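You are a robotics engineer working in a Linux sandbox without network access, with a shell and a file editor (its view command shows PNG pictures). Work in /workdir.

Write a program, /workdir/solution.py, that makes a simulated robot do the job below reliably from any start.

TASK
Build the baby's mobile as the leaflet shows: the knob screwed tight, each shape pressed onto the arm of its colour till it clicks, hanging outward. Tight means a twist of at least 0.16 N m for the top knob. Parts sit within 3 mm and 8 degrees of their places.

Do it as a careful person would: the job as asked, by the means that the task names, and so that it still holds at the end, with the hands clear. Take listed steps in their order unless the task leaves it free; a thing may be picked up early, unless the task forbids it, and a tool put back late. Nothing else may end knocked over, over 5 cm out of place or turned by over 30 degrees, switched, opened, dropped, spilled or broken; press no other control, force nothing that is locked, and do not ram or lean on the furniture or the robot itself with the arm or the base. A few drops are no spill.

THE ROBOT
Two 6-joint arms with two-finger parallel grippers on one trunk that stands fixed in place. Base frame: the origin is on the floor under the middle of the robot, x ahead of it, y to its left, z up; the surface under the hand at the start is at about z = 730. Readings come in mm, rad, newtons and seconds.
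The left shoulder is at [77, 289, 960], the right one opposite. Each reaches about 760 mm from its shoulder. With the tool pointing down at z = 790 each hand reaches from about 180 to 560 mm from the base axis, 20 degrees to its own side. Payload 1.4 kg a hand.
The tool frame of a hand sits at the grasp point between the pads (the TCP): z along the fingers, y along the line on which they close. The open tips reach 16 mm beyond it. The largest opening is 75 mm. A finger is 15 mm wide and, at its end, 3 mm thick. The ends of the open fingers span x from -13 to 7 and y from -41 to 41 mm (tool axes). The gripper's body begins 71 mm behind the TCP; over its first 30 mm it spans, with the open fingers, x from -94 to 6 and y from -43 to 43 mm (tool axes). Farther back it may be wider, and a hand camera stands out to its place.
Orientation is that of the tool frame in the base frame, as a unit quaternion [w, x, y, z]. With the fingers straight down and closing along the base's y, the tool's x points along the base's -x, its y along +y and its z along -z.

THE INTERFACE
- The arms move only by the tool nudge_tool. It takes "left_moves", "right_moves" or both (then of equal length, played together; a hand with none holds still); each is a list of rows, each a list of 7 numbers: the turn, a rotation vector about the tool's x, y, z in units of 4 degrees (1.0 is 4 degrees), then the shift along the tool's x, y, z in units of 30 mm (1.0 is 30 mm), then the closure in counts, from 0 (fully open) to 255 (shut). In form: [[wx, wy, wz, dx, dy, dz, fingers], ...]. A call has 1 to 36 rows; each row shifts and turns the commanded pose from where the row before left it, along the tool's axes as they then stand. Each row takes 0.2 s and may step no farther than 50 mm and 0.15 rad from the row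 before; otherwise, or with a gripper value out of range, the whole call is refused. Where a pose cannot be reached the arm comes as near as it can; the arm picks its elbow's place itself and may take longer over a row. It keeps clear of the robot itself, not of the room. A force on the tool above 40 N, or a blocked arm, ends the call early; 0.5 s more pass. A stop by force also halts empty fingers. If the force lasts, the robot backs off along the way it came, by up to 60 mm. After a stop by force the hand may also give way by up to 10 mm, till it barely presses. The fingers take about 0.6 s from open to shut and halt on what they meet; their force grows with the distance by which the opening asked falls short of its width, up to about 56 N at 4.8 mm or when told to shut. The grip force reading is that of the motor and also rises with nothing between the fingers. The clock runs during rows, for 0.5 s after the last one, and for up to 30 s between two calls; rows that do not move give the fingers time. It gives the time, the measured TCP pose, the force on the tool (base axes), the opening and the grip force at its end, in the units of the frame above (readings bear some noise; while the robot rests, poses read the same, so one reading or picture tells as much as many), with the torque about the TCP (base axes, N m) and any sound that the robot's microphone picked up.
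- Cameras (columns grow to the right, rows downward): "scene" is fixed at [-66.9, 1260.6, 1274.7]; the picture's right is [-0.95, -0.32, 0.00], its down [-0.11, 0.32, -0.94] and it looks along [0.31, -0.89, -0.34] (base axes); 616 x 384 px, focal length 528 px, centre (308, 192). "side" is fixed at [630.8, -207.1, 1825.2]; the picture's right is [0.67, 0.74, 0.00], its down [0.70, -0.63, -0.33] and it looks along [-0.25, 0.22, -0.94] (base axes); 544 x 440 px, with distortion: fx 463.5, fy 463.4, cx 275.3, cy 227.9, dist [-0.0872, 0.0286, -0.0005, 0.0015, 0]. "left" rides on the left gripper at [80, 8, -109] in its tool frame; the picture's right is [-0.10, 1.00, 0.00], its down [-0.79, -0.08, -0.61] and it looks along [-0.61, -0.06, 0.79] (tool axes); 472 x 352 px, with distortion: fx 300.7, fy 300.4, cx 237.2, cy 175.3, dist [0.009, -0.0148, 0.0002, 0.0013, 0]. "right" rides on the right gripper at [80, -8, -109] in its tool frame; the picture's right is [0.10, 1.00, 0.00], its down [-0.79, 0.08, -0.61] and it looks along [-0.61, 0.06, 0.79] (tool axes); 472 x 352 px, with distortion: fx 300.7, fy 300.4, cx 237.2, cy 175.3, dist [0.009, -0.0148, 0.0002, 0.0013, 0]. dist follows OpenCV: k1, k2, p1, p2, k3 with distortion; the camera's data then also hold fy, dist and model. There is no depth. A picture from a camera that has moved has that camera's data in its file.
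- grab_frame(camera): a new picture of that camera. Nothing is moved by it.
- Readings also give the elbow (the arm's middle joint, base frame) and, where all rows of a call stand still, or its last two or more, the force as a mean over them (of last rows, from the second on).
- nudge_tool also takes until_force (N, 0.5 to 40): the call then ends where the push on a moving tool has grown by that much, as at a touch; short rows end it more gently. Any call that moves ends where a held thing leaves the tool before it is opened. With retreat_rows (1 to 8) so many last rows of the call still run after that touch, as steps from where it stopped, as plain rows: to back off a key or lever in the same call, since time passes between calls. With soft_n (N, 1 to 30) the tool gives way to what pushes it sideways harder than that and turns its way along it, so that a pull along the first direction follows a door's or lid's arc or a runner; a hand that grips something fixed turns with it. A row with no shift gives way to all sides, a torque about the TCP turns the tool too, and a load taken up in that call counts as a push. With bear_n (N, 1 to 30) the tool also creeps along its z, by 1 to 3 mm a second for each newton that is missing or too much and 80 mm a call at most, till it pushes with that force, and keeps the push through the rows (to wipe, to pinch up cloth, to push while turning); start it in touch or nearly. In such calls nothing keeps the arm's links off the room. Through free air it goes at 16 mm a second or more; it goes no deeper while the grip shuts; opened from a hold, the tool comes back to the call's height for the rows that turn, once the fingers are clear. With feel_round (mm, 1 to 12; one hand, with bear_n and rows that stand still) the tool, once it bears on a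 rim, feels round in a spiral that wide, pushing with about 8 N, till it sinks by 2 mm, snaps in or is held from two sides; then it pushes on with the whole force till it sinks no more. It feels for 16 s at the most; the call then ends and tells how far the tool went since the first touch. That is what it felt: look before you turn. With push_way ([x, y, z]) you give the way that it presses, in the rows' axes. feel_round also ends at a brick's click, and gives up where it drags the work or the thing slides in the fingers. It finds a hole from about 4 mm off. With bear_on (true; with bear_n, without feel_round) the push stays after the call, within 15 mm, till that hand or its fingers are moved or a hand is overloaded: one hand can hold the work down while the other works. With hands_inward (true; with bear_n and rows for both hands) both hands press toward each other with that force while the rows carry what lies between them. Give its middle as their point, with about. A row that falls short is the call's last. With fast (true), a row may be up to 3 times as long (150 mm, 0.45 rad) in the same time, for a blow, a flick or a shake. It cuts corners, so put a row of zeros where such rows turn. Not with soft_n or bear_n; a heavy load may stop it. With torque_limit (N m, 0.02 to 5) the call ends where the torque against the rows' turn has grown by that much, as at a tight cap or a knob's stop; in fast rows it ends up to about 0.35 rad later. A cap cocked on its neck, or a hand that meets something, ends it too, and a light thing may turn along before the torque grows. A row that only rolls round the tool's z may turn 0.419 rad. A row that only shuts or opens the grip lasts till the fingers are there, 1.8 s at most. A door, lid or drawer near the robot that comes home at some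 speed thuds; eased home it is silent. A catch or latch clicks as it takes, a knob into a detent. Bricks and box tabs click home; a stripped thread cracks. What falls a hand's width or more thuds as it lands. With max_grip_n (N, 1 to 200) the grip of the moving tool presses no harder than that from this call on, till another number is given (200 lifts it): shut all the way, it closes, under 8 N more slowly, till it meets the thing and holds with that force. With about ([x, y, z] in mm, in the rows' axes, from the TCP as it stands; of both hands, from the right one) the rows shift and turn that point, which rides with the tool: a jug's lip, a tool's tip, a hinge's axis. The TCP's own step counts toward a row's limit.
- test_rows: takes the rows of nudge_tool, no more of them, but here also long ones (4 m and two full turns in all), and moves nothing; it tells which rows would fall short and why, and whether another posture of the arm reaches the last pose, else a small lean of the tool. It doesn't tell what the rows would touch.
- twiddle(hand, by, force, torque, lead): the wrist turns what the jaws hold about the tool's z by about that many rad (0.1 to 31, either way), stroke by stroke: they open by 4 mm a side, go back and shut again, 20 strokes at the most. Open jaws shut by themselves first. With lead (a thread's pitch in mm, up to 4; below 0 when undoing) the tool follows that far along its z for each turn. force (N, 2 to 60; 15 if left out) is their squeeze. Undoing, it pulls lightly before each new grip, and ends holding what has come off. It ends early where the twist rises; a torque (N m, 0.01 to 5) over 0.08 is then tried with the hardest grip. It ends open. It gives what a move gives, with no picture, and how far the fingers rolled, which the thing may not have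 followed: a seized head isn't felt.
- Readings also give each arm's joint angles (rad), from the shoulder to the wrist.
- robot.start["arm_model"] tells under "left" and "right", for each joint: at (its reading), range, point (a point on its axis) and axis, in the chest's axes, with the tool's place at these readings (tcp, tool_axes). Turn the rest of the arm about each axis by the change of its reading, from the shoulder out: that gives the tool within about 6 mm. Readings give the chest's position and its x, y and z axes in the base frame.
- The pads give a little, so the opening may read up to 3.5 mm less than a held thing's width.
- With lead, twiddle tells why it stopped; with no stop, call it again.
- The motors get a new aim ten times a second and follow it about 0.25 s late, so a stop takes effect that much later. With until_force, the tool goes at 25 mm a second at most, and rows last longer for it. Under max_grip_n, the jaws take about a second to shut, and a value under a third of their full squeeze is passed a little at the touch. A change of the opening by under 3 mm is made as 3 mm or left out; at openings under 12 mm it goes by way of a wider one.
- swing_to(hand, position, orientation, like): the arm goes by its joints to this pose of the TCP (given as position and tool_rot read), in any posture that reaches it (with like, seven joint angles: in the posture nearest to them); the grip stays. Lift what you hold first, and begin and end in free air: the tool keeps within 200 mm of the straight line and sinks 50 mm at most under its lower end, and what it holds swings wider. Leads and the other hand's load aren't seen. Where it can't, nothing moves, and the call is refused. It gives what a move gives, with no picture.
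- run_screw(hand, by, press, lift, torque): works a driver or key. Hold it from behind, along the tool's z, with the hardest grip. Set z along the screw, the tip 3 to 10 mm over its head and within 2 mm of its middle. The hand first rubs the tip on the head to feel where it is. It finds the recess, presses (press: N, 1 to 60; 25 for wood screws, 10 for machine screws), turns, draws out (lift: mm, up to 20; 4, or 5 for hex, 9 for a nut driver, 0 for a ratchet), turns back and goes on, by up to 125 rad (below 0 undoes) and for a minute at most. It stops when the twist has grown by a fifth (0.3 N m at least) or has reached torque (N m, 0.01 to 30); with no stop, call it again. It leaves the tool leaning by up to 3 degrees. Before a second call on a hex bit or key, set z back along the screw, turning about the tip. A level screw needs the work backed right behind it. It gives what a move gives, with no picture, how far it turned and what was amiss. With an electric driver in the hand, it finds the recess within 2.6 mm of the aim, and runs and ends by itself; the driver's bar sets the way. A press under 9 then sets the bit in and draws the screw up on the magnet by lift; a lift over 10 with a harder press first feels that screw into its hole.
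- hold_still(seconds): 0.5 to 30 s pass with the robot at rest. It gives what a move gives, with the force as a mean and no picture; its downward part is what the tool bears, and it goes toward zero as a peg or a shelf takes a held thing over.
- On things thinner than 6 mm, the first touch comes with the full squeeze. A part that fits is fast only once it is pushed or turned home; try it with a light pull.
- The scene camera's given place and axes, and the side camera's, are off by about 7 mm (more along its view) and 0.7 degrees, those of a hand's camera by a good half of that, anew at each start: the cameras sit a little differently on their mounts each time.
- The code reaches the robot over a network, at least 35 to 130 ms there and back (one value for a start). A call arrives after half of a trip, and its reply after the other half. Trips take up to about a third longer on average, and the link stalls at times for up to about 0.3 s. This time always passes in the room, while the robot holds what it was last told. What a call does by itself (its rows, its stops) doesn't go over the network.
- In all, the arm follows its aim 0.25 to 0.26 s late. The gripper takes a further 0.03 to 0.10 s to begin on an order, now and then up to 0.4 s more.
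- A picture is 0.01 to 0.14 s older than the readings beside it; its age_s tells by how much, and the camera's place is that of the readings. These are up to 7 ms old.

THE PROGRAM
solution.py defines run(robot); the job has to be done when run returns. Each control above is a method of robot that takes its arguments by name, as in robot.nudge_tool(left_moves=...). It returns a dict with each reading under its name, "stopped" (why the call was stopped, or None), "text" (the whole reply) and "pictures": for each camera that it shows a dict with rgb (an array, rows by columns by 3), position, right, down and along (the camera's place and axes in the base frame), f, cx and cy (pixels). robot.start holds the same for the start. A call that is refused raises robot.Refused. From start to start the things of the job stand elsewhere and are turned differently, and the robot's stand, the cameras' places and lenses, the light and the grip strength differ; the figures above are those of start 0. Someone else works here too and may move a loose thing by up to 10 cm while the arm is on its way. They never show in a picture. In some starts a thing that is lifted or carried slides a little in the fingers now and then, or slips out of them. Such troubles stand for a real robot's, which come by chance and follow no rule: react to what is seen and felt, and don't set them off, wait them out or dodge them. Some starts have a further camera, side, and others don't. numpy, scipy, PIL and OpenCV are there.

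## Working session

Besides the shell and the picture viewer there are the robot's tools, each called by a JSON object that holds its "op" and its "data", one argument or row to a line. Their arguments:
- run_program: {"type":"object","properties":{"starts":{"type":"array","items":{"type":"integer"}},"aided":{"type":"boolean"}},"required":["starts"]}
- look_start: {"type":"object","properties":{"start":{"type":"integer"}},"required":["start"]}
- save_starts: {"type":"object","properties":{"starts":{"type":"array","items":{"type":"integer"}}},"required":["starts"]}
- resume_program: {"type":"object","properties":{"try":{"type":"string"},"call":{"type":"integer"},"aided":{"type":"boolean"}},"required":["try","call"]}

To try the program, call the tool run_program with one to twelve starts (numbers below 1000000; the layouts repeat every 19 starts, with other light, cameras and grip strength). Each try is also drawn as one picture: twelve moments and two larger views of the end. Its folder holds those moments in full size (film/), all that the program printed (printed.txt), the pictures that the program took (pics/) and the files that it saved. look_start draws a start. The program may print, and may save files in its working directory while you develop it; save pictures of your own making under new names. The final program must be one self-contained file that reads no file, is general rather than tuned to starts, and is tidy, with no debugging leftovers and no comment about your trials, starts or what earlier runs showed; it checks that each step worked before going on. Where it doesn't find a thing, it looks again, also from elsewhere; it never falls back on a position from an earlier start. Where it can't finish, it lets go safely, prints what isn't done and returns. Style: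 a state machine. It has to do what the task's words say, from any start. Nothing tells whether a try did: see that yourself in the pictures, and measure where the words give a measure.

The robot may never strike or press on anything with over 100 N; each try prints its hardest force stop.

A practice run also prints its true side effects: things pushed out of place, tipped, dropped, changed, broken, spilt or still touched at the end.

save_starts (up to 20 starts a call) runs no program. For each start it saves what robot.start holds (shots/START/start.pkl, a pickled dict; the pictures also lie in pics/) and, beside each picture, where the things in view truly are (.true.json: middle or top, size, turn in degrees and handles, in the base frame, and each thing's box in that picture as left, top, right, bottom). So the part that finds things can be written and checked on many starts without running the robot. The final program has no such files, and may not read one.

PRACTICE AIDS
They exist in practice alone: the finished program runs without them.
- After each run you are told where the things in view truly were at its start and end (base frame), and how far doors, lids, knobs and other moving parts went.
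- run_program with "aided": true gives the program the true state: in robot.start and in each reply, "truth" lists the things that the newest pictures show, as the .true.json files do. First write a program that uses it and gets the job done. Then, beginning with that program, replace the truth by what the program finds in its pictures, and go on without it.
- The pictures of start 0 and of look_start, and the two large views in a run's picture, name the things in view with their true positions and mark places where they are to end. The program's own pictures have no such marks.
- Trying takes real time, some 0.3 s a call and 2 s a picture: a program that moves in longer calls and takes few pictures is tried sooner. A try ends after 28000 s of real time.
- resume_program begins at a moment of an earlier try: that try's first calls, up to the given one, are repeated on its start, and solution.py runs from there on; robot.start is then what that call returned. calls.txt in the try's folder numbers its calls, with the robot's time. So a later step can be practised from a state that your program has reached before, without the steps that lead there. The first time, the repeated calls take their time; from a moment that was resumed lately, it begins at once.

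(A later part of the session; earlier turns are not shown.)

```bash
cd /workdir; cp -r src src_043; python3 - <<'EOF'
exec(open('dev/ed.py').read())
# --- vision: near things are modelled less finely than the pixels show them
sub(E,'''            trust = outline.lengths * np.clip((contrast - 2.5) / 12, 0, 1) * np.where(outline.outer, 1, 0.5 / reach)
            trust /= 0.35 ** 2 * max(6, trust.sum() / 35)
''','''            coarseness = np.maximum(1, FINEST / carried(guess, outline.points)[:, 2].clip(NEAREST))
            trust = outline.lengths * np.clip((contrast - 2.5) / 12, 0, 1) * np.where(outline.outer, 1, 0.5 / reach)
            trust /= (0.35 * coarseness) ** 2 * max(6, trust.sum() / 35)
''')
sub(E,'''weights = trust / (1 + ((offset - slopes @ step - swell * outline.outer) / (scale * reach)) ** 2)''',
'''errors = (offset - slopes @ step - swell * outline.outer) / coarseness
                weights = trust / (1 + (errors / (scale * reach)) ** 2)''')
sub(E,"((np.abs(offset) < 0.9) & (contrast > 4)","((np.abs(offset) < 0.9 * coarseness) & (contrast > 4)")
sub(E,"NEAREST, CLOSE, ODDNESS = 50.0, 400.0, 0.3\n","FINEST = 120.0  # from nearer than this, a picture shows more detail than the models have\nNEAREST, CLOSE, ODDNESS = 50.0, 400.0, 0.3\n")
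sub(E,'''def upright(mast):
    """The mast's pose on the foot once it stands straight in its socket."""
    return shift(z=BOSS_TOP - SOCKET_DEPTH) @ spin(UP, yaw_of(mast))
''','''def upright(mast):
    """The mast's pose on the foot once it stands straight in its socket."""
    return shift(z=BOSS_TOP - SOCKET_DEPTH) @ spin(UP, yaw_of(mast))


def leaning(mast, way, degrees):
    """The mast's pose on the foot as it leans in its socket toward a direction of its own frame."""
    return upright(mast) @ shift(z=SOCKET_DEPTH / 2) @ spin(np.cross(UP, way), degrees) @ shift(z=-SOCKET_DEPTH / 2)
''')
# --- world: compliance
sub(E.replace('e_vis','d_est'),'''    def pose(self, key):
''','''    def give(self, side, joints, force, point=(0, 0, 0)):
        """How far the joints and links give way when the tool pushes with a force at a point of its frame."""
        points, axes, tool = self.chain(side, joints)
        torques = np.cross(axes, carried(tool, np.asarray(point, float)) - points) @ force / 1000
        return torques * (1 / STIFFNESS + self.value[side, "sag"])

    def pose(self, key):
''')
sub(K,"# The elbow stops short","STIFFNESS = np.array([300.0, 300.0, 300.0, 24.0, 24.0, 10.0])  # N m for each rad\n# The elbow stops short")
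sub(M,"STIFFNESS = np.array([300.0, 300.0, 300.0, 24.0, 24.0, 10.0])  # N m for each rad\n","")
between(M,"    def give(self","    def push(self","")
sub(M,"self.give(joints, force, point)","self.world.give(self.side, joints, force, point)")
sub(M,'''commands = [self.command_for(self.aim(end, start) + self.give(end, force)) for start, end in zip(path, path[1:])]''',
'''commands = [self.command_for(self.aim(end, start) + self.world.give(self.side, end, force))
                    for start, end in zip(path, path[1:])]''')
sub(M,"np.clip(joints, LOWEST - 0.02, HIGHEST + 0.02)","np.clip(joints, LOWEST + 0.005, HIGHEST - 0.005)")
sub(M,'''        command, rows = self.command, []
''','''        if self.astray:
            self.resync()
        command, rows = self.command, []
''')
between(M,"        self.cell.take(self.cell.robot.swing_to","    def aim(",'''        with suppress(self.cell.robot.Refused):
            self.cell.take(self.cell.robot.swing_to(hand=self.side, position=self.command[:3, 3].tolist(), orientation=[w, x, y, z],
                                                    like=self.cell.reply[self.side + "_joint angles"]))

''')
sub(M,'''        self.droop = np.clip(self.droop + gain''','''        if not (np.abs(offset) < 2 * MOST_DROOP + 0.02).all():
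            self.astray = True
            raise Setback(f"the {self.side} hand hasn't followed its command")
        self.droop = np.clip(self.droop + gain''')
# --- planner
sub(P,'''        rest, load = min(links[1:].min(), self.off_fixed(corners).min(), own), FAR
''','''        camera = self.off_fixed(carried(tool, CAMERA_BALL[None, :3]))[0] - CAMERA_BALL[3]
        rest, load = min(links[1:].min(), self.off_fixed(corners).min(), own, camera), FAR
''')
sub(P,'''

def link_balls(''','''CAMERA_BALL = np.array([70.0, 0, -116, 42])  # the robot keeps this much room between its camera and itself


def link_balls(''')
sub(P,'''        least = FAR
        for each in [tool] + ways:
''','''        least = FAR
        if place.seat and self.name in SHAPES and not self.can_press(side, tool, opening):
            costs[k] = np.inf
            return False
        for each in [tool] + ways:
''')
sub(P,'''    def estimate(self, start, goals):''','''    def can_press(self, side, tool, opening):
        """Whether the robot accepts the command with which the tool presses down firmly at this pose."""
        joints = self.world.rough_joints(side, tool)
        joints = joints + self.world.give(side, joints, -20 * UP)
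        return leeway(joints) > 0.03 and self.obstacles[side].gaps(joints, opening)[2] > self.margins[2] - 5

    def estimate(self, start, goals):''')
between(P,"def stroke_from(","\0" ,"") if False else None
s=open(P).read();s=s[:s.index("def stroke_from(")]+'''def stroke_from(world, side, axis, tool, degrees, back_off, least=0.04):
    """The tool's poses as it turns clockwise about a frame's z, by these degrees or as far as the arm can follow.

    From each of them the hand can back off by some mm, and its joints keep the least leeway.
    """
    angles = np.copysign(STROKE_STEP, degrees) * np.arange(round(abs(degrees) / STROKE_STEP) + 1)
    tools = axis @ np.array([spin(UP, -angle) for angle in angles]) @ inverse(axis) @ tool
    joints = world.rough_joints(side, np.stack([tools, tools @ shift(z=-back_off)]))
    smooth = np.abs(np.diff(joints[0], axis=0, prepend=joints[0, :1])).max(1) < 0.35
    return tools[np.cumprod((leeway(joints[0]) > least + 0.03) & (leeway(joints[1]) > least) & smooth) > 0]


def plan_stroke(world, centre, azimuths, degrees, back_off):
    """The hand that gets farthest in a stroke about a frame's z, and its pose with the pads on the frame's origin."""
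    options = []
    for side, lean, azimuth in product(SIDES, (0, 10, 20, 30), azimuths):
        tool = centre @ spin(UP, azimuth) @ spin(LEFT, 180 - lean) @ frame(-PAD)
        stroke = stroke_from(world, side, centre, tool, degrees, back_off, 0.09)
        if len(stroke):
            options.append((len(stroke) - abs(lean - 15) / 20 + 4 * min(0.5, leeway(world.rough_joints(side, stroke)).min()), side, tool))
    return max(options, key=lambda option: option[0])[1:] if options else (None, None)
'''
open(P,'w').write(s)
# --- job
sub(J,"    CLICK_ON = auto()\n    RELEASE = auto()\n    TIGHTEN = auto()\n","    HANG_ON = auto()\n    PRESS = auto()\n    RELEASE = auto()\n    VERIFY = auto()\n    TIGHTEN = auto()\n    STROKE = auto()\n")
sub(J,"HOVER = 3.5","EMPTY = 1.5  # fingers that are closer than this hold nothing\nHOVER = 3.5")
sub(J,'''        self.tight = self.upright = self.inspected = False
''','''        self.stroke_start, self.strokes, self.proofs = None, 0, 0
        self.engaged = self.tight = self.upright = self.inspected = False
''')
between(J,"        hand.grip()\n        self.cell.clicked = False","    def grasp_pose",'''        hand.grip()
        log('gripped', hand.opening, plan.width)
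        if not EMPTY < hand.opening < plan.width + 5:
            raise Setback(f"the fingers are {hand.opening:.0f} mm apart, not {plan.width:.0f}")
        self.engaged = self.cell.clicked = False
        world.attach(name, hand.side, spread(1.5, 1.5, 2, 2) if plan.firm else spread(2.5, 2.5, 7, 7))
        hand.line(shift(z=LIFT) @ hand.pose, 8, free=False)
        hand.learn(1.0)
        missed = hand.look().missed
        if hand.opening < EMPTY or (name in missed and missed[name].filled < 0.2):
            world.forget(name)
            raise Setback("it hasn't come up with the hand")
        log('lifted', hand.opening, between(inverse(plan.grasp), world.value[name]) * (1, 1, 1, 57, 57, 57))
        if name not in missed:
            self.shunned[name].pop()
        return State.CARRY

''')
sub(J,'''        """The planned grasp on the part as it is now known to lie, turned as planned where the part is round."""
''','')
between(J,"    def grip_fits","    def goal_pose",'''    def check_load(self):
        """Looks at the held part, which has to sit in the hand as planned if it is to be put on its seat."""
        if self.hand.opening < EMPTY:
            raise Setback("it has slipped out")
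        for _ in range(2):
            sight = self.hand.look()
            if self.plan.goal.seat is None or (self.part not in sight.missed and self.hand.opening > self.plan.width - 6.5):
                return sight
        self.give_up_grasp("it doesn't sit in the hand as it should")

    def give_up_grasp(self, why):
        """Marks the grasp as unfit, so that the part is laid down and taken in another way."""
        self.shunned[self.part].append(self.plan)
        self.plan = self.plan._replace(firm=False)
        raise Setback(why)

    def carry(self):
        """Plans anew for the part as it sits in the fingers, and takes it over its goal."""
        world, hand, goal = self.world, self.hand, self.plan.goal
        blocked = self.part == "mast" and self.foot_astray() if goal.seat else self.place_taken()
        goals = self.goals() if goal.seat or self.part == "foot" else [goal]
        site = world.pose("foot")[:3, 3] if world.children("foot") else self.site
        plan = self.planner(self.plan).plan([] if blocked or self.setbacks[self.part] > PATIENCE else goals, site)
        if plan is None:
            raise Setback("there is no place for it")
        self.plan = plan
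        hand.travel(hand.reach(self.over_goal(plan.goal.rise + 5)))
        self.check_load()
        if plan.goal.seat is None:
            return State.LAY
        self.check_seat()
        return State.HANG_ON if self.part in SHAPES else State.START_THREAD if self.part == "knob" else State.SLIDE_ON

    def place_taken(self):
        loose = [name for name in self.world.things() if self.world.loose(name)]
        return off_things(self.world, loose, carried(self.goal_pose(), MODELS[self.part].cloud)).min() < 3

''')
between(J,"        shell = carried(self.goal_pose(), MODELS[name].cloud)",'            raise Setback("its place has been taken")',"        if self.place_taken():\n")
sub(J,"jolt ** 2 * spread(0, 0, 0.3, 0.3)","jolt ** 2 * spread(0, 0, 0.3, 0.7)")
sub(J,"RANDOM.normal(0, min(0.08 * peck, 0.6), 3)","RANDOM.normal(0, min(0.15 * peck, 0.7), 3)")
between(J,"            self.check_fit(1)\n            if self.misfit()[2] < goal.seat.entry - 0.55","    # -- Turning the knob",'''            if not self.cell.clicked:
                self.check_fit(1)
            if self.cell.clicked or (self.misfit()[2] < goal.seat.entry - 0.55 * depth and norm(self.misfit()[:2]) < 3):
                self.engaged = True
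                return
            hand.shove(drop * UP, self.mouth())
        self.give_up_grasp("it doesn't go onto its seat")

    def slide_on(self):
        """The mast is pushed down to the bottom of its socket; the disc and the arms slide home once they are guided."""
        hand, entry = self.hand, self.plan.goal.seat.entry
        self.guide_on(6, 6)
        lowest = 0 if self.part == "mast" else max(0, entry - 14)
        hand.line(self.over_goal(lowest), 4, free=False)
        for newtons in (3, 5, 5, 8, 8, 8):
            log('slid', self.misfit() * (1, 1, 1, 57, 57, 57), hand.force)
            if self.misfit()[2] < lowest + 2:
                break
            hand.push(self.over_goal(max(lowest, self.misfit()[2] - 4)), -newtons * UP, self.mouth())
            self.check_fit(0.5)
        hand.push(self.over_goal(max(0, self.misfit()[2])), 0 * UP, self.mouth())
        return State.RELEASE

    def start_thread(self):
        """Lowers the knob onto its stud, and gives it a first stroke."""
        hand = self.hand
        self.guide_on(4.5, 14)
        hand.sweep(stroke_from(self.world, hand.side, self.goal_pose(), self.over_goal(0), 120, BACK_OFF), -3 * UP)
        hand.push(hand.pose, 0 * UP, self.mouth())
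        return State.RELEASE

    def hang_on(self):
        """Lowers a shape's cap over its pin."""
        self.upright = self.inspected = False
        self.guide_on(6.5, 8)
        return State.PRESS

    def press(self):
        """Presses the cap ever harder till it clicks, and rocks it in case it binds.

        The hand aims at where the pin gets as the mast yields in its socket, and leans toward the foot, lest it tip.
        """
        world, hand, seat = self.world, self.hand, self.plan.goal.seat
        mast, outward = world.value["mast"], (world.value[seat.parent] @ seat.pose)[:3, 0]
        way = world.pose("mast")[:3, :3] @ (-0.25 * outward) - UP
        rocks = [np.eye(4)] + [spin(axis, degrees) for axis in (LEFT, AHEAD) for degrees in (2.5, -2.5)]
        for newtons, rock in [(8, rocks[0]), (12, rocks[0]), *product((16, 22, 28), rocks)]:
            if self.cell.clicked or norm(hand.force) > 32:
                break
            world.reset("mast", leaning(mast, outward, MAST_PLAY + 0.06 * newtons), 4 * WOBBLE)
            tool = self.goal_pose() @ shift(z=2) @ rock @ inverse(world.value[self.part])
            hand.push(tool, newtons * way, self.mouth(), 5)
            log('press', newtons, self.cell.clicked, self.misfit() * (1, 1, 1, 57, 57, 57), hand.force @ self.goal_pose()[:3, :3], full('foot'), full('mast'))
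        world.reset("mast", leaning(mast, outward, MAST_PLAY), 4 * WOBBLE)
        hand.push(self.over_goal(0 if self.cell.clicked else 2), -UP, self.mouth(), 8)
        return State.RELEASE

    def release(self):
        """Lets go of a part on its seat. One that may have taken hold there is never lifted."""
        world, name, hand, seat = self.world, self.part, self.hand, self.plan.goal.seat
        height_doubt = 0.2 if self.cell.clicked else 2 + max(0, self.misfit()[2]) / 2
        self.let_go()
        world.rest("foot")
        world.add(name, seat.parent, seat.pose, spread(0.2, 1 if name == "knob" else height_doubt, 0.7, 2))
        world.loosen("mast", 4 * WOBBLE)
        hand.line(hand.pose @ shift(z=-BACK_OFF))
        return State.VERIFY

    def verify(self):
        """Checks that the part is on its seat. If it has stopped short of it, it counts as loose and is picked again."""
        world, name, hand, seat = self.world, self.part, self.hand, self.plan.goal.seat
        hand.look()
        hand.other.look()
        for _ in range(3):
            if not world.best_view[name] or world.doubt(seat.parent, name)[2, 2] > 0.7 ** 2:
                self.watch(world.pose(name)[:3, 3], 0.3, (200, 380), avoid=[UP], through=(name, seat.parent))
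                hand.other.look()
        log('seated', self.misfit() * (1, 1, 1, 57, 57, 57), world.pose('mast')[:2, 2] * 57, world.doubt(seat.parent, name)[2, 2] ** 0.5)
        if not world.best_view[name]:
            world.forget(name)
            raise Setback("it doesn't show on its seat")
        if not self.cell.clicked and self.misfit()[2] > (1.6 if name in SHAPES else 4):
            world.attach(name, None, PLAY)
            self.give_up_grasp("it hasn't gone home")
        return State.CHOOSE

''')
between(J,"    def take_top(","    def follow_stroke",'''    def come_over(self, name, height, azimuths, degrees, back_off):
        """Brings a hand over a point on the mobile's axis. Gives the tool's pose at the start of its best stroke."""
        world = self.world
        level = world.pose("foot") @ upright(world.value["mast"]) @ world.relative("mast", name) @ shift(z=height)
        side, start = plan_stroke(world, level, azimuths, degrees, back_off)
        if side is None:
            raise Setback("no hand reaches the top of the mobile")
        hand, planned = self.hands[side], world.pose(name) @ shift(z=height)
        self.hand = hand
        hand.open(TOP_OPENING)
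        hand.travel(hand.reach(frame(planned[:3, 3] - level[:3, 3]) @ start @ shift(z=-back_off)))
        hand.look()
        moved = between(planned, world.pose(name) @ shift(z=height))
        if "foot" not in world.sure or norm(moved[:3]) > 9 or abs(moved[5]) > 8 * DEGREE:
            raise Setback("the mobile isn't where it was")
        return turned(start, frame(turn=moved[5] * UP), carried(start, PAD))

    def take_top(self, centre, tool, width):
        """Brings the open fingers round the knob or the hubs, and grips. Gives the tool's pose with the mast upright."""
        world, hand = self.world, self.hand
        tool = frame(centre - carried(tool, PAD)) @ tool
        hand.line(tool, 8)
        hand.settle(tool, PAD, 1.3, 3)
        hand.grip()
        log('top grip', hand.opening, self.cell.reply[hand.side + '_finger_force'])
        if abs(hand.opening - width) > 4.5:
            raise Setback("the top of the mobile isn't between the fingers")
        return frame((world.pose("foot")[:3, 3] - centre) * (1, 1, 0)) @ tool

    def tighten(self):
        """Brings one hand over the knob, and the other to where it can watch."""
        world = self.world
        self.stroke_start, self.proofs = self.come_over("knob", 12, range(0, 360, 10), 200, BACK_OFF / 2), 0
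        stroke = stroke_from(world, self.hand.side, world.pose("knob"), self.stroke_start, 200, BACK_OFF / 2)
        self.watch(world.middle("knob") - 20 * UP, 0.6, (320, 430), through=PARTS, others=[self.hand.reach(tool) for tool in stroke[::6]])
        self.hand.other.look()
        return State.STROKE

    def stroke(self):
        """Turns the knob once. It is tight when it is down and has twice withstood the twist that is asked for.

        The foot slips on the felt only at a greater twist than that, the more so as the hand bears down on it.
        """
        world, hand = self.world, self.hand
        self.strokes += 1
        if self.strokes > 40:
            raise Setback("the knob doesn't get tight")
        tool = self.take_top(carried(world.pose("knob"), 12 * UP), self.stroke_start, 28)
        stroke = stroke_from(world, hand.side, world.pose("foot"), tool, 75 if self.proofs else 200, BACK_OFF / 2, 0.06)
        if len(stroke) < 6:
            raise Setback("the hand can't turn the knob from here")
        hand.sweep(stroke, (-7 if self.proofs else -2) * UP)
        strained = hand.torque[2] > TIGHT
        log('stroke', len(stroke), hand.force, hand.torque)
        if self.proofs:
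            hand.push(stroke[-1], 0 * UP, PAD)
        hand.open(TOP_OPENING)
        dragged = self.follow_stroke(STROKE_STEP * (len(stroke) - 1)) > 12
        self.proofs += (strained or dragged) and world.value["knob"][2, 3] < STACK_TOP + 1.5
        self.tight = self.proofs == 2
        if self.tight:
            hand.line(hand.pose @ shift(z=-BACK_OFF / 2))
            return State.CHOOSE
        hand.sweep([*stroke[::-3], stroke[0]], fast=True)
        return State.STROKE

''')
between(J,"    def turn(self):","        world.loosen(\"foot\", spread(3, 0, 0, 4))",'''    def turn(self):
        """Takes the mobile by the flats of its upper hubs, sets its mast upright, and turns it on the felt.

        As it turns it slides easily, and is drawn back toward its site.
        """
        world, lowest, height = self.world, next(iter(ARMS)), 2 * ARM_HEIGHT + 4
        start = self.come_over(lowest, height, (90, 270), self.turn_left, BACK_OFF)
        hand = self.hand
        start = self.take_top(carried(world.pose(lowest), height * UP), start, 33)
        stroke = stroke_from(world, hand.side, world.pose("foot"), start, self.turn_left, BACK_OFF)
        if len(stroke) == 0:
            raise Setback("the hand can't turn the mobile from here")
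        degrees = np.copysign(STROKE_STEP * (len(stroke) - 1), self.turn_left)
        pull = (self.site - world.pose("foot")[:3, 3]) * (1, 1, 0)
        pull *= min(1, abs(degrees) / 15 / (norm(pull) + 1e-6))
        stroke = [frame(pull * part) @ tool for part, tool in zip(np.linspace(0, 1, len(stroke)), stroke)]
''')
sub(J,'''        world.value["foot"] = world.value["foot"] @ spin(UP, -degrees)''','''        world.value["foot"] = frame(pull) @ world.value["foot"] @ spin(UP, -degrees)''')
sub(J,"self.cell.reply[side + '_wrist_torque']","hand.torque")
sub(J,"        hand.open(52)\n","        hand.open(TOP_OPENING)\n")
between(J,"    def check_mobile","    # -- Ending","")
between(J,"        for each in self.hands.values():\n            if each.astray","        if \"board\" in world:\n            hand.look()",'''        hand.play([], rest=2)
        if self.holding() and hand.opening < EMPTY:
            world.forget(self.part)
        if self.holding() and self.plan.goal.seat and (self.engaged or self.cell.clicked):
            return State.RELEASE
        if not self.holding() and hand.closure == 255:
            self.let_go()
        with suppress(Setback):
            hand.withdraw()
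''')
sub(J,"SEARCH_SPOTS =","MAST_PLAY = 1.6  # degrees by which the mast can lean in its socket\nTOP_OPENING = 52.0\nSEARCH_SPOTS =")
EOF
cat dev/ed.py; ./mk.py; python3 -m pyflakes solution.py 2>/dev/null | head; grep -n "mast_lean\|check_grip\|grip_fits\|CLICK_ON" src/*.py; cat dev/p3.py | head -60
```

```text
def sub(f,a,b):
    s=open(f).read();assert s.count(a)==1,(f,a,s.count(a));open(f,'w').write(s.replace(a,b))
def between(f,a,b,new):
    s=open(f).read();i=s.index(a);j=s.index(b,i) if b else len(s);open(f,'w').write(s[:i]+new+s[j:])
A,K,ME,E,V,P,M,L,J=['src/'+n+'.py' for n in 'a_head b_kin c_mesh d_est e_vis f_plan g_move h_look i_job'.split()]
src/i_job.py:20:    CLICK_ON = auto()
src/i_job.py:228:        self.check_grip()
src/i_job.py:240:    def grip_fits(self):
src/i_job.py:243:    def check_grip(self):
src/i_job.py:244:        if not self.grip_fits():
src/i_job.py:248:        self.check_grip()
src/i_job.py:271:        return State.CLICK_ON if self.part in SHAPES else State.START_THREAD if self.part == "knob" else State.SLIDE_ON
src/i_job.py:426:            if self.cell.clicked or self.misfit()[2] > 7 or norm(self.misfit()[:2]) > 3.5 or self.mast_lean() > 7:
src/i_job.py:438:    def mast_lean(self):
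src/i_job.py:587:        if self.holding() and not (self.grip_fits() and self.part not in hand.look().missed):
exec(open('dev/plib.py').read())
from collections import defaultdict
c=spread(1,1,1,1)
def do(w,n,p,out,t):
    s=w.pose(n);lean=lambda T:np.degrees(np.arccos(-(T@p.grasp)[2,2]))
    out.append(f"{n[:4]}{'' if p.goal.seat else '>(%.0f,%.0f)'%tuple(p.goal.pose[:2,3])}:{p.side[0]}{p.cost:.1f}/{lean(s):.0f}/{lean(p.goal.pose):.0f}"+('' if time.time()-t<8 else f'[{time.time()-t:.0f}s]'))
    if p.goal.seat: w.add(n,p.goal.seat.parent,p.goal.seat.pose if n!='knob' else shift(z=STACK_TOP),c)
    else: w.add(n,None,p.goal.pose,c)
def move(w,n,site,goals_of,out):
    for hop in range(3):
        t=time.time();goals=goals_of();p=Planner(w,n).plan(goals,site)
        if p is None: out.append(f'{n[:6]}:FAIL');return False
        do(w,n,p,out,t)
        if p.goal.seat is not None or n=='foot' or not goals: return True
for L in map(int,sys.argv[1:]):
    w=world_of(L);site=choose_site(w);out=[]
    for n in PARTS[1:]:
        if n in w and crowding(w,n,site)>0: move(w,n,site,lambda:[],out)
    move(w,'foot',site,lambda:[Place(frame(site)@spin(UP,30*k)) for k in range(12)],out)
    for n in PARTS[1:7]:
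        if n not in w or not move(w,n,site,lambda:goals_of(w,n),out):
            if n not in w: out.append(n[:4]+':?')
            s=seats_of(w,n)[0];w.add(n,s.parent,s.pose,c)
    out.append('\n    ')
    for _ in range(14):
        left=[n for n in SHAPES if n in w and w.parent[n] is None]
        if not left: break
        t=time.time();r=plan_shapes(w,left,defaultdict(list))
        if r is None: out.append(f'FAIL{left}');break
        if r[0]: out.append(f'T{r[0]}');w.value['foot']=w.value['foot']@spin(UP,-r[0])
        do(w,r[1],r[2],out,t)
    print(L,site[:2],' '.join(out),flush=True)Traceback (most recent call last):
  File "<stdin>", line 3, in <module>
  File "<string>", line 3, in sub
AssertionError: ('src/d_est.py', '            trust = outline.lengths * np.clip((contrast - 2.5) / 12, 0, 1) * np.where(outline.outer, 1, 0.5 / reach)\n            trust /= 0.35 ** 2 * max(6, trust.sum() / 35)\n', 0)
```

```bash
cd /tmp/bash_jobs.$UID; ls -t | head -3; for d in $(ls -t | head -3); do ls -la $d; done
```

```text
b04cfe9d3e84
total 20
drwx------ 2 agent agent 4096 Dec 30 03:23 .
drwx------ 3 agent agent 4096 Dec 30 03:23 ..
-rw-r--r-- 1 agent agent    6 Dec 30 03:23 pid
-rw-r--r-- 1 agent agent    0 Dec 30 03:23 stderr
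-rw-r--r-- 1 agent agent   13 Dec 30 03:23 stdout
-rw-r--r-- 1 agent agent  313 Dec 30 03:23 waiter
```

```bash
cd /workdir; cat > dev/ed.py <<'EOF'
import glob
def _file(a):
    fs=[f for f in sorted(glob.glob('src/[a-z]_*.py')) for _ in range(open(f).read().count(a))]
    if len(fs)!=1: print('!! FAILED',len(fs),repr(a[:90]));return None
    return fs[0]
def sub(a,b):
    f=_file(a)
    if f: s=open(f).read();open(f,'w').write(s.replace(a,b))
def between(a,b,new):
    f=_file(a)
    if f:
        s=open(f).read();i=s.index(a)
        if b and b not in s[i:]: print('!! FAILED end',repr(b[:90]));return
        j=s.index(b,i) if b else len(s);open(f,'w').write(s[:i]+new+s[j:])
EOF
python3 - <<'EOF'
exec(open('dev/ed.py').read())
sub('''            trust = outline.lengths * np.clip((contrast - 2.5) / 12, 0, 1) * np.where(outline.outer, 1, 0.5 / reach)
            trust /= 0.35 ** 2 * max(6, trust.sum() / 35)
''','''            coarseness = np.maximum(1, FINEST / carried(guess, outline.points)[:, 2].clip(NEAREST))
            trust = outline.lengths * np.clip((contrast - 2.5) / 12, 0, 1) * np.where(outline.outer, 1, 0.5 / reach)
            trust /= (0.35 * coarseness) ** 2 * max(6, trust.sum() / 35)
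''')
sub('''weights = trust / (1 + ((offset - slopes @ step - swell * outline.outer) / (scale * reach)) ** 2)''',
'''errors = (offset - slopes @ step - swell * outline.outer) / coarseness
                weights = trust / (1 + (errors / (scale * reach)) ** 2)''')
sub("((np.abs(offset) < 0.9) & (contrast > 4)","((np.abs(offset) < 0.9 * coarseness) & (contrast > 4)")
sub("NEAREST, CLOSE, ODDNESS = 50.0, 400.0, 0.3\n","FINEST = 110.0  # from nearer than this, a picture shows more detail than the models have\nNEAREST, CLOSE, ODDNESS = 50.0, 400.0, 0.3\n")
sub('''def lies_oddly(''','''def leaning(mast, way, degrees):
    """The mast's pose on the foot as it leans in its socket toward a direction of its own frame."""
    return upright(mast) @ shift(z=SOCKET_DEPTH / 2) @ spin(np.cross(UP, way), degrees) @ shift(z=-SOCKET_DEPTH / 2)


def lies_oddly(''')
between("    def give(self","    def push(self","")
sub('''    def pose(self, key):
''','''    def give(self, side, joints, force, point=(0, 0, 0)):
        """How far the joints and links give way when the tool pushes with a force at a point of its frame."""
        points, axes, tool = self.chain(side, joints)
        torques = np.cross(axes, carried(tool, np.asarray(point, float)) - points) @ force / 1000
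        return torques * (1 / STIFFNESS + self.value[side, "sag"])

    def pose(self, key):
''')
sub("STIFFNESS = np.array([300.0, 300.0, 300.0, 24.0, 24.0, 10.0])  # N m for each rad\n","")
sub("# The elbow stops short","STIFFNESS = np.array([300.0, 300.0, 300.0, 24.0, 24.0, 10.0])  # N m for each rad\n# The elbow stops short")
sub("self.give(joints, force, point)","self.world.give(self.side, joints, force, point)")
sub('''commands = [self.command_for(self.aim(end, start) + self.give(end, force)) for start, end in zip(path, path[1:])]''',
'''commands = [self.command_for(self.aim(end, start) + self.world.give(self.side, end, force))
                    for start, end in zip(path, path[1:])]''')
sub("np.clip(joints, LOWEST - 0.02, HIGHEST + 0.02)","np.clip(joints, LOWEST + 0.005, HIGHEST - 0.005)")
sub('''        command, rows = self.command, []
''','''        if self.astray:
            self.resync()
        command, rows = self.command, []
''')
between("        self.cell.take(self.cell.robot.swing_to","    def aim(",'''        with suppress(self.cell.robot.Refused):
            self.cell.take(self.cell.robot.swing_to(hand=self.side, position=self.command[:3, 3].tolist(), orientation=[w, x, y, z],
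                                                    like=self.cell.reply[self.side + "_joint angles"]))

''')
sub('''        self.droop = np.clip(self.droop + gain''','''        if not (np.abs(offset) < 2 * MOST_DROOP + 0.02).all():
            self.astray = True
            raise Setback(f"the {self.side} hand hasn't followed its command")
        self.droop = np.clip(self.droop + gain''')
sub('''        rest, load = min(links[1:].min(), self.off_fixed(corners).min(), own), FAR
''','''        camera = self.off_fixed(carried(tool, CAMERA_BALL[None, :3]))[0] - CAMERA_BALL[3]
        rest, load = min(links[1:].min(), self.off_fixed(corners).min(), own, camera), FAR
''')
sub('''

def link_balls(''','''CAMERA_BALL = np.array([70.0, 0, -116, 42])  # the robot keeps this much room between its camera and itself


def link_balls(''')
sub('''        least = FAR
        for each in [tool] + ways:
''','''        least = FAR
        if place.seat and self.name in SHAPES and not self.can_press(side, tool, opening):
            costs[k] = np.inf
            return False
        for each in [tool] + ways:
''')
sub('''    def estimate(self, start, goals):''','''    def can_press(self, side, tool, opening):
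        """Whether the robot accepts the command with which the tool presses down firmly at this pose."""
        joints = self.world.rough_joints(side, tool)
        joints = joints + self.world.give(side, joints, -20 * UP)
        return leeway(joints) > 0.03 and self.obstacles[side].gaps(joints, opening)[2] > self.margins[2] - 5

    def estimate(self, start, goals):''')
between("def stroke_from(",None,'''def stroke_from(world, side, axis, tool, degrees, back_off, least=0.04):
    """The tool's poses as it turns clockwise about a frame's z, by these degrees or as far as the arm can follow.

    From each of them the hand can back off by some mm, and its joints keep the least leeway.
    """
    angles = np.copysign(STROKE_STEP, degrees) * np.arange(round(abs(degrees) / STROKE_STEP) + 1)
    tools = axis @ np.array([spin(UP, -angle) for angle in angles]) @ inverse(axis) @ tool
    joints = world.rough_joints(side, np.stack([tools, tools @ shift(z=-back_off)]))
    smooth = np.abs(np.diff(joints[0], axis=0, prepend=joints[0, :1])).max(1) < 0.35
    return tools[np.cumprod((leeway(joints[0]) > least + 0.03) & (leeway(joints[1]) > least) & smooth) > 0]


def plan_stroke(world, centre, azimuths, degrees, back_off):
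    """The hand that gets farthest in a stroke about a frame's z, and its pose with the pads on the frame's origin."""
    options = []
    for side, lean, azimuth in product(SIDES, (0, 10, 20, 30), azimuths):
        tool = centre @ spin(UP, azimuth) @ spin(LEFT, 180 - lean) @ frame(-PAD)
        stroke = stroke_from(world, side, centre, tool, degrees, back_off, 0.09)
        if len(stroke):
            room = leeway(world.rough_joints(side, stroke)).min(initial=0.5)
            options.append((len(stroke) - abs(lean - 15) / 20 + 4 * room, side, tool))
    return max(options, key=lambda option: option[0])[1:] if options else (None, None)
''')
sub("    CLICK_ON = auto()\n    RELEASE = auto()\n    TIGHTEN = auto()\n","    HANG_ON = auto()\n    PRESS = auto()\n    RELEASE = auto()\n    VERIFY = auto()\n    TIGHTEN = auto()\n    STROKE = auto()\n")
sub("HOVER = 3.5","EMPTY = 1.5  # fingers that are closer than this hold nothing\nHOVER = 3.5")
sub('''        self.tight = self.upright = self.inspected = False
''','''        self.stroke_start, self.strokes, self.proofs = None, 0, 0
        self.engaged = self.tight = self.upright = self.inspected = False
''')
between("        hand.grip()\n        self.cell.clicked = False","    def grasp_pose",'''        hand.grip()
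        log('gripped', hand.opening, plan.width)
        if not EMPTY < hand.opening < plan.width + 5:
            raise Setback(f"the fingers are {hand.opening:.0f} mm apart, not {plan.width:.0f}")
        self.engaged = self.cell.clicked = False
        world.attach(name, hand.side, spread(1.5, 1.5, 2, 2) if plan.firm else spread(2.5, 2.5, 7, 7))
        hand.line(shift(z=LIFT) @ hand.pose, 8, free=False)
        hand.learn(1.0)
        missed = hand.look().missed
        if hand.opening < EMPTY or (name in missed and missed[name].filled < 0.2):
            world.forget(name)
            raise Setback("it hasn't come up with the hand")
        log('lifted', hand.opening, between(inverse(plan.grasp), world.value[name]) * (1, 1, 1, 57, 57, 57))
        if name not in missed:
            self.shunned[name].pop()
        return State.CARRY

''')
sub('''        """The planned grasp on the part as it is now known to lie, turned as planned where the part is round."""
''','')
between("    def grip_fits","    def goal_pose",'''    def check_load(self):
        """Looks at the held part, which has to sit in the hand as planned if it is to be put on its seat."""
        if self.hand.opening < EMPTY:
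            raise Setback("it has slipped out")
        for _ in range(2):
            sight = self.hand.look()
            if self.plan.goal.seat is None or (self.part not in sight.missed and self.hand.opening > self.plan.width - 6.5):
                return sight
        self.give_up_grasp("it doesn't sit in the hand as it should")

    def give_up_grasp(self, why):
        """Marks the grasp as unfit, so that the part is laid down and taken in another way."""
        self.shunned[self.part].append(self.plan)
        self.plan = self.plan._replace(firm=False)
        raise Setback(why)

    def carry(self):
        """Plans anew for the part as it sits in the fingers, and takes it over its goal."""
        world, hand, goal = self.world, self.hand, self.plan.goal
        blocked = self.part == "mast" and self.foot_astray() if goal.seat else self.place_taken()
        goals = self.goals() if goal.seat or self.part == "foot" else [goal]
        site = world.pose("foot")[:3, 3] if world.children("foot") else self.site
        plan = self.planner(self.plan).plan([] if blocked or self.setbacks[self.part] > PATIENCE else goals, site)
        if plan is None:
            raise Setback("there is no place for it")
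        self.plan = plan
        hand.travel(hand.reach(self.over_goal(plan.goal.rise + 5)))
        self.check_load()
        if plan.goal.seat is None:
            return State.LAY
        self.check_seat()
        return State.HANG_ON if self.part in SHAPES else State.START_THREAD if self.part == "knob" else State.SLIDE_ON

    def place_taken(self):
        loose = [name for name in self.world.things() if self.world.loose(name)]
        return off_things(self.world, loose, carried(self.goal_pose(), MODELS[self.part].cloud)).min() < 3

''')
between("        shell = carried(self.goal_pose(), MODELS[name].cloud)",'            raise Setback("its place has been taken")',"        if self.place_taken():\n")
sub("jolt ** 2 * spread(0, 0, 0.3, 0.3)","jolt ** 2 * spread(0, 0, 0.3, 0.7)")
sub("RANDOM.normal(0, min(0.08 * peck, 0.6), 3)","RANDOM.normal(0, min(0.15 * peck, 0.7), 3)")
between("            self.check_fit(1)\n            if self.misfit()[2] < goal.seat.entry - 0.55","    # -- Turning the knob",'''            if not self.cell.clicked:
                self.check_fit(1)
            if self.cell.clicked or (self.misfit()[2] < goal.seat.entry - 0.55 * depth and norm(self.misfit()[:2]) < 3):
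                self.engaged = True
                return
            hand.shove(drop * UP, self.mouth())
        self.give_up_grasp("it doesn't go onto its seat")

    def slide_on(self):
        """The mast is pushed down to the bottom of its socket; the disc and the arms slide home once they are guided."""
        hand, entry = self.hand, self.plan.goal.seat.entry
        self.guide_on(6, 6)
        lowest = 0 if self.part == "mast" else max(0, entry - 14)
        hand.line(self.over_goal(lowest), 4, free=False)
        for newtons in (3, 5, 5, 8, 8, 8):
            log('slid', self.misfit() * (1, 1, 1, 57, 57, 57), hand.force)
            if self.misfit()[2] < lowest + 2:
                break
            hand.push(self.over_goal(max(lowest, self.misfit()[2] - 4)), -newtons * UP, self.mouth())
            self.check_fit(0.5)
        hand.push(self.over_goal(max(0, self.misfit()[2])), 0 * UP, self.mouth())
        return State.RELEASE

    def start_thread(self):
        """Lowers the knob onto its stud, and gives it a first stroke."""
        hand = self.hand
        self.guide_on(4.5, 14)
        hand.sweep(stroke_from(self.world, hand.side, self.goal_pose(), self.over_goal(0), 120, BACK_OFF), -3 * UP)
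        hand.push(hand.pose, 0 * UP, self.mouth())
        return State.RELEASE

    def hang_on(self):
        """Lowers a shape's cap over its pin."""
        self.upright = self.inspected = False
        self.guide_on(6.5, 8)
        return State.PRESS

    def press(self):
        """Presses the cap ever harder till it clicks, and rocks it in case it binds.

        The hand aims at where the pin gets as the mast yields in its socket, and leans toward the foot, lest it tip.
        """
        world, hand, seat = self.world, self.hand, self.plan.goal.seat
        mast, outward = world.value["mast"], (world.value[seat.parent] @ seat.pose)[:3, 0]
        way = world.pose("mast")[:3, :3] @ (-0.25 * outward) - UP
        rocks = [np.eye(4)] + [spin(axis, degrees) for axis in (LEFT, AHEAD) for degrees in (2.5, -2.5)]
        for newtons, rock in [(8, rocks[0]), (12, rocks[0]), *product((16, 22, 28), rocks)]:
            if self.cell.clicked or norm(hand.force) > 32:
                break
            world.reset("mast", leaning(mast, outward, MAST_PLAY + 0.06 * newtons), 4 * WOBBLE)
            tool = self.goal_pose() @ shift(z=2) @ rock @ inverse(world.value[self.part])
            hand.push(tool, newtons * way, self.mouth(), 5)
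            log('press', newtons, self.cell.clicked, self.misfit() * (1, 1, 1, 57, 57, 57), hand.force @ self.goal_pose()[:3, :3], full('foot'), full('mast'))
        world.reset("mast", leaning(mast, outward, MAST_PLAY), 4 * WOBBLE)
        hand.push(self.over_goal(0 if self.cell.clicked else 2), -UP, self.mouth(), 8)
        return State.RELEASE

    def release(self):
        """Lets go of a part on its seat. One that may have taken hold there is never lifted."""
        world, name, hand, seat = self.world, self.part, self.hand, self.plan.goal.seat
        height_doubt = 0.2 if self.cell.clicked else 2 + max(0, self.misfit()[2]) / 2
        self.let_go()
        world.rest("foot")
        world.add(name, seat.parent, seat.pose, spread(0.2, 1 if name == "knob" else height_doubt, 0.7, 2))
        world.loosen("mast", 4 * WOBBLE)
        hand.line(hand.pose @ shift(z=-BACK_OFF))
        return State.VERIFY

    def verify(self):
        """Checks that the part is on its seat. If it has stopped short of it, it counts as loose and is picked again."""
        world, name, hand, seat = self.world, self.part, self.hand, self.plan.goal.seat
        hand.look()
        hand.other.look()
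        for _ in range(3):
            if not world.best_view[name] or world.doubt(seat.parent, name)[2, 2] > 0.7 ** 2:
                self.watch(world.pose(name)[:3, 3], 0.3, (200, 380), avoid=[UP], through=(name, seat.parent))
                hand.other.look()
        log('seated', self.misfit() * (1, 1, 1, 57, 57, 57), world.pose('mast')[:2, 2] * 57, world.doubt(seat.parent, name)[2, 2] ** 0.5)
        if not world.best_view[name]:
            world.forget(name)
            raise Setback("it doesn't show on its seat")
        if not self.cell.clicked and self.misfit()[2] > (1.6 if name in SHAPES else 4):
            world.attach(name, None, PLAY)
            self.give_up_grasp("it hasn't gone home")
        return State.CHOOSE

''')
between("    def take_top(","    def follow_stroke",'''    def come_over(self, name, height, azimuths, degrees, back_off):
        """Brings a hand over a point on the mobile's axis. Gives the tool's pose at the start of its best stroke."""
        world = self.world
        level = world.pose("foot") @ upright(world.value["mast"]) @ world.relative("mast", name) @ shift(z=height)
        side, start = plan_stroke(world, level, azimuths, degrees, back_off)
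        if side is None:
            raise Setback("no hand reaches the top of the mobile")
        hand, planned = self.hands[side], world.pose(name) @ shift(z=height)
        self.hand = hand
        hand.open(TOP_OPENING)
        hand.travel(hand.reach(frame(planned[:3, 3] - level[:3, 3]) @ start @ shift(z=-back_off)))
        hand.look()
        moved = between(planned, world.pose(name) @ shift(z=height))
        if "foot" not in world.sure or norm(moved[:3]) > 9 or abs(moved[5]) > 8 * DEGREE:
            raise Setback("the mobile isn't where it was")
        return turned(start, frame(turn=moved[5] * UP), carried(start, PAD))

    def take_top(self, centre, tool, width):
        """Brings the open fingers round the knob or the hubs, and grips. Gives the tool's pose with the mast upright."""
        world, hand = self.world, self.hand
        tool = frame(centre - carried(tool, PAD)) @ tool
        hand.line(tool, 8)
        hand.settle(tool, PAD, 1.3, 3)
        hand.grip()
        log('top grip', hand.opening, self.cell.reply[hand.side + '_finger_force'])
        if abs(hand.opening - width) > 4.5:
            raise Setback("the top of the mobile isn't between the fingers")
        return frame((world.pose("foot")[:3, 3] - centre) * (1, 1, 0)) @ tool

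    def tighten(self):
        """Brings one hand over the knob, and the other to where it can watch."""
        world = self.world
        self.stroke_start, self.proofs = self.come_over("knob", 12, range(0, 360, 10), 200, BACK_OFF / 2), 0
        stroke = stroke_from(world, self.hand.side, world.pose("knob"), self.stroke_start, 200, BACK_OFF / 2)
        postures = [self.hand.reach(tool) for tool in stroke[::6]]
        self.watch(world.middle("knob") - 20 * UP, 0.6, (320, 430), through=PARTS, others=postures)
        self.hand.other.look()
        return State.STROKE

    def stroke(self):
        """Turns the knob once. It is tight when it is down and has twice withstood the twist that is asked for.

        The foot slips on the felt only at a greater twist than that, the more so as the hand bears down on it.
        """
        world, hand = self.world, self.hand
        self.strokes += 1
        if self.strokes > 40:
            raise Setback("the knob doesn't get tight")
        tool = self.take_top(carried(world.pose("knob"), 12 * UP), self.stroke_start, 28)
        stroke = stroke_from(world, hand.side, world.pose("foot"), tool, 75 if self.proofs else 200, BACK_OFF / 2, 0.06)
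        if len(stroke) < 6:
            raise Setback("the hand can't turn the knob from here")
        hand.sweep(stroke, (-7 if self.proofs else -2) * UP)
        strained = hand.torque[2] > TIGHT
        log('stroke', len(stroke), hand.force, hand.torque)
        if self.proofs:
            hand.push(stroke[-1], 0 * UP, PAD)
        hand.open(TOP_OPENING)
        dragged = self.follow_stroke(STROKE_STEP * (len(stroke) - 1)) > 12
        self.proofs += (strained or dragged) and world.value["knob"][2, 3] < STACK_TOP + 1.5
        self.tight = self.proofs == 2
        if self.tight:
            hand.line(hand.pose @ shift(z=-BACK_OFF / 2))
            return State.CHOOSE
        hand.sweep([*stroke[::-3], stroke[0]], fast=True)
        return State.STROKE

''')
between("    def turn(self):","        world.loosen(\"foot\", spread(3, 0, 0, 4))",'''    def turn(self):
        """Takes the mobile by the flats of its upper hubs, sets its mast upright, and turns it on the felt.

        As it turns it slides easily, and is drawn back toward its site.
        """
        world, lowest, height = self.world, next(iter(ARMS)), 2 * ARM_HEIGHT + 4
        start = self.come_over(lowest, height, (90, 270), self.turn_left, BACK_OFF)
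        hand = self.hand
        start = self.take_top(carried(world.pose(lowest), height * UP), start, 33)
        stroke = stroke_from(world, hand.side, world.pose("foot"), start, self.turn_left, BACK_OFF)
        if len(stroke) == 0:
            raise Setback("the hand can't turn the mobile from here")
        degrees = np.copysign(STROKE_STEP * (len(stroke) - 1), self.turn_left)
        pull = (self.site - world.pose("foot")[:3, 3]) * (1, 1, 0)
        pull *= min(1, abs(degrees) / 15 / (norm(pull) + 1e-6))
        stroke = [frame(pull * part) @ tool for part, tool in zip(np.linspace(0, 1, len(stroke)), stroke)]
''')
sub('''        world.value["foot"] = world.value["foot"] @ spin(UP, -degrees)''','''        world.value["foot"] = frame(pull) @ world.value["foot"] @ spin(UP, -degrees)''')
sub("self.cell.reply[side + '_wrist_torque']","hand.torque")
sub("        hand.open(52)\n","        hand.open(TOP_OPENING)\n")
between("    def check_mobile","    # -- Ending","")
between("        for each in self.hands.values():\n            if each.astray","        if \"board\" in world:\n            hand.look()",'''        hand.play([], rest=2)
        if self.holding() and hand.opening < EMPTY:
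            world.forget(self.part)
        if self.holding() and self.plan.goal.seat and (self.engaged or self.cell.clicked):
            return State.RELEASE
        if not self.holding() and hand.closure == 255:
            self.let_go()
        with suppress(Setback):
            hand.withdraw()
''')
sub("SEARCH_SPOTS =","MAST_PLAY = 1.6  # degrees by which the mast can lean in its socket\nTOP_OPENING = 52.0\nSEARCH_SPOTS =")
EOF
./mk.py; python3 -m pyflakes solution.py 2>&1 | head -5; grep -n "mast_lean\|check_grip\|grip_fits\|CLICK_ON" src/*.py; cat dev/two.sh dev/r.sh
```

```text
python3.13: No module named pyflakes
#!/bin/bash
# two.sh script args... : splits the args over two processes
f=$1; shift; n=$(( ($# + 1) / 2 )); cd /workdir
dev/r.sh $f "${@:1:$n}" > /tmp/two_a.log 2>&1 & dev/r.sh $f "${@:$((n+1))}" > /tmp/two_b.log 2>&1; wait; cat /tmp/two_a.log /tmp/two_b.log
#!/bin/bash
# r.sh script args : run dev script on top of the sources
cd /workdir; f=$1; shift; t=/tmp/t_$(basename $f)_$$.py; cat src/[a-z]_*.py dev/wrap.py dev/dbg.py $f > $t; OMP_NUM_THREADS=1 OPENBLAS_NUM_THREADS=1 python3 $t "$@"
```

```bash
cd /workdir; cat > dev/p7.py <<'EOF'
exec(open('dev/plib.py').read())
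w=world_of(3)
for site in ((305,40),(320,-50),(340,110),(360,0),(380,60)):
    out=[]
    for deg in (180,-180):
        L=[]
        for yaw in range(0,180,15):
            c=frame((*site,739+12+168+24))@spin(UP,yaw);s,t=plan_stroke(w,c,(90,270),deg,BACK_OFF)
            L.append(-1 if s is None else int(7.5*(len(stroke_from(w,s,c,t,deg,BACK_OFF))-1)))
        out.append(L)
    c=frame((*site,739+12+198+12));s,t=plan_stroke(w,c,range(0,360,10),200,BACK_OFF/2)
    print(site,*out,len(stroke_from(w,s,c,t,200,BACK_OFF/2,.06)))
EOF
dev/r.sh dev/p7.py; timeout 560 dev/two.sh dev/p3.py $(seq 0 18) | grep -v "^[0-9]" | cut -c1-250
```

```text
(305, 40) [112, 127, 142, 90, 105, 120, 135, 150, 165, 67, 82, 97] [142, 127, 112, 97, 82, 142, 127, 112, 97, 82, 172, 157] 26
(320, -50) [135, 150, 165, 82, 97, 112, 127, 142, 75, 90, 105, 120] [105, 90, 75, 60, 157, 142, 127, 112, 97, 82, 135, 120] 26
(340, 110) [90, 105, 82, 97, 112, 127, 142, 157, 172, 180, 180, 75] [165, 150, 135, 120, 105, 90, 112, 97, 82, 67, 180, 180] 28
(360, 0) [120, 135, 60, 75, 90, 105, 120, 135, 60, 75, 90, 105] [112, 97, 82, 67, 52, 135, 120, 105, 90, 75, 60, 127] 21
(380, 60) [105, 120, 52, 67, 82, 97, 112, 127, 142, 60, 75, 90] [127, 112, 97, 82, 67, 127, 112, 97, 82, 67, 52, 142] 22
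     clou:r1.0/15/10[11s] T120 fish:r0.7/25/20 T-100 moon:r3.4/44/60 star>(514,15):r3.0/16/18 star:l1.1/22/50 hear>(511,0):r2.8/19/17 hear:l1.3/33/40 sun>(303,-300):r2.7/15/14 sun:r1.0/23/50
     clou:r1.7/5/10 T160 fish:r0.7/26/20 T-100 sun:r2.0/10/70 moon>(520,12):r4.5/20/20 moon:l2.2/60/30 star>(349,-140):r3.3/16/22 star:l1.8/22/50 hear>(457,212):l6.3/23/32 T40 hear:l1.5/13/60
     fish:r0.7/25/20 clou:r1.6/6/10 T-140 hear:r2.8/48/20 moon>(550,87):r4.6/18/30 moon:l2.2/44/50 T-180 star>(472,-158):r4.0/21/24[12s] star:r1.1/22/50 T-180 sun>(356,-204):r2.5/27/27[15s] sun:r1.2/23/50
     clou:r1.7/25/20 T80 fish:r0.9/25/20 T-160 hear:r2.0/7/80 star>(304,-240):r5.0/28/28 star:r2.0/22/60 T60 sun>(303,-210):l3.3/27/27[19s] sun:r1.1/23/50
     fish:r1.1/25/20 T-120 clou:r0.7/15/10 T-140 hear:r1.3/18/70 moon>(488,-105):r5.7/24/30 moon:r4.3/48/60 star>(337,-177):r2.4/28/28 star:r1.2/22/50 T60 sun>(498,-70):r4.2/6/3[14s] sun:r1.2/7/80
     clou:r1.8/5/10 T160 fish:r0.7/26/20 moon>(501,-20):r3.5/40/40 moon:l2.1/44/50 T120 star>(274,-265):r2.2/4/2[15s] star:r1.2/22/50 hear>(487,-96):r2.3/25/13 hear:r0.9/23/50 T120 sun>(273,-240):r3.5/17/21[15s] sun:r1.2/33/40
     T-60 fish:r1.0/15/10 clou:r1.2/4/10 star:r1.9/36/30 moon>(329,220):r3.9/23/28 moon:l2.1/36/60 sun>(333,191):r4.3/29/22 T-40 sun:l1.0/3/70
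     clou:r1.1/15/10 T120 fish:r0.7/26/20 T160 hear:r1.2/17/70 moon>(488,-105):r6.1/11/10 moon:r3.9/48/60 star>(319,-205):r2.4/13/12 star:r1.1/22/50 T60 sun>(303,-300):r2.5/13/14[15s] sun:r1.0/23/50
     fish:r0.8/25/20 clou:r1.9/6/10 moon>(520,27):r5.0/20/20 moon:l2.2/44/50 T120 star>(382,-208):r2.3/18/18[11s] star:r1.0/12/60 hear>(391,-165):r2.5/3/2 hear:r1.0/3/70
     clou:r1.9/24/20 T120 fish:r0.8/25/20 T80 star:r2.9/11/90 moon>(402,-141):r3.8/10/10 moon:l2.6/48/60 T60 hear>(361,-105):r3.2/14/3[13s] hear:r1.0/3/70
     sun:r1.2/6/70[11s] clou:r1.3/25/20 T120 fish:r0.7/25/20 T160 hear:r1.0/29/50 moon>(484,-75):r5.0/20/20 moon:r2.6/60/30 star>(289,-280):r2.5/4/2 star:r1.1/32/40
     clou:r1.7/25/20 T120 fish:r0.7/25/20 T-140 sun:r1.2/7/80 T-60 hear:r1.4/2/70 moon>(295,-232):r3.1/1/0 moon:r2.1/44/50 star>(511,60):r3.5/31/37 star:l1.6/42/30
     fish:r0.8/15/10 clou:r1.0/6/0 T140 star:r1.0/12/60 hear:r1.0/21/60 T-120 moon>(383,-266):r4.6/0/0[16s] moon:l2.4/36/60 sun>(380,190):r4.0/7/8 T-40 sun:l0.9/3/70
     T120 clou:r0.7/15/10 fish:r0.8/25/20 T100 star:r1.5/20/50 moon>(494,100):r4.2/28/30 moon:l2.1/60/30 T120 hear>(508,-141):r4.8/7/23[25s] T-40 hear:r1.6/7/80 T-180 sun>(423,275):l5.8/38/38[16s] T60 sun:l1.0/23/50
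     fish:r1.3/25/20 T-120 clou:r0.8/15/10 moon>(501,-50):r4.0/1/0 moon:l2.1/44/50 star>(496,-45):r3.1/10/18 star:l1.8/52/20 sun>(512,-55):r3.6/10/12 sun:l1.4/53/20
     T120 clou:r0.8/25/20 fish:r0.8/25/20 T-180 hear:r1.8/24/90 T20 moon:r3.3/60/30 T-120 star>(289,-340):r5.2/22/21[18s] T60 star:r1.0/22/50 T120 sun>(288,-250):r2.6/18/17[15s] sun:r1.0/13/60
     fish:r0.8/15/10 clou:r1.8/6/10 T-160 sun:r1.0/24/50 star>(379,-170):r3.3/13/12 T-160 star:r1.2/22/50
     T-160 fish:r0.7/25/20 clou:r1.5/5/10 sun:l1.5/33/40 T140 hear:r1.8/11/80 star:r2.2/22/60 moon>(520,53):l4.5/10/10 moon:r2.6/60/30
     sun:r1.2/24/50 T120 clou:r0.7/25/20 fish:r0.9/25/20 T120 moon>(559,95):r7.7/40/54[11s] T160 moon:l2.4/60/30 T-120 star>(319,-310):r4.1/31/35[12s] star:r1.0/22/50 hear>(322,-186):l2.6/9/17 hear:r1.1/23/50
```

```bash
cd /workdir; sed -i 's/^STOP_AFTER=5/STOP_AFTER=8/' dev/wrap.py; ./mk.py
```

```text
(no output)
```

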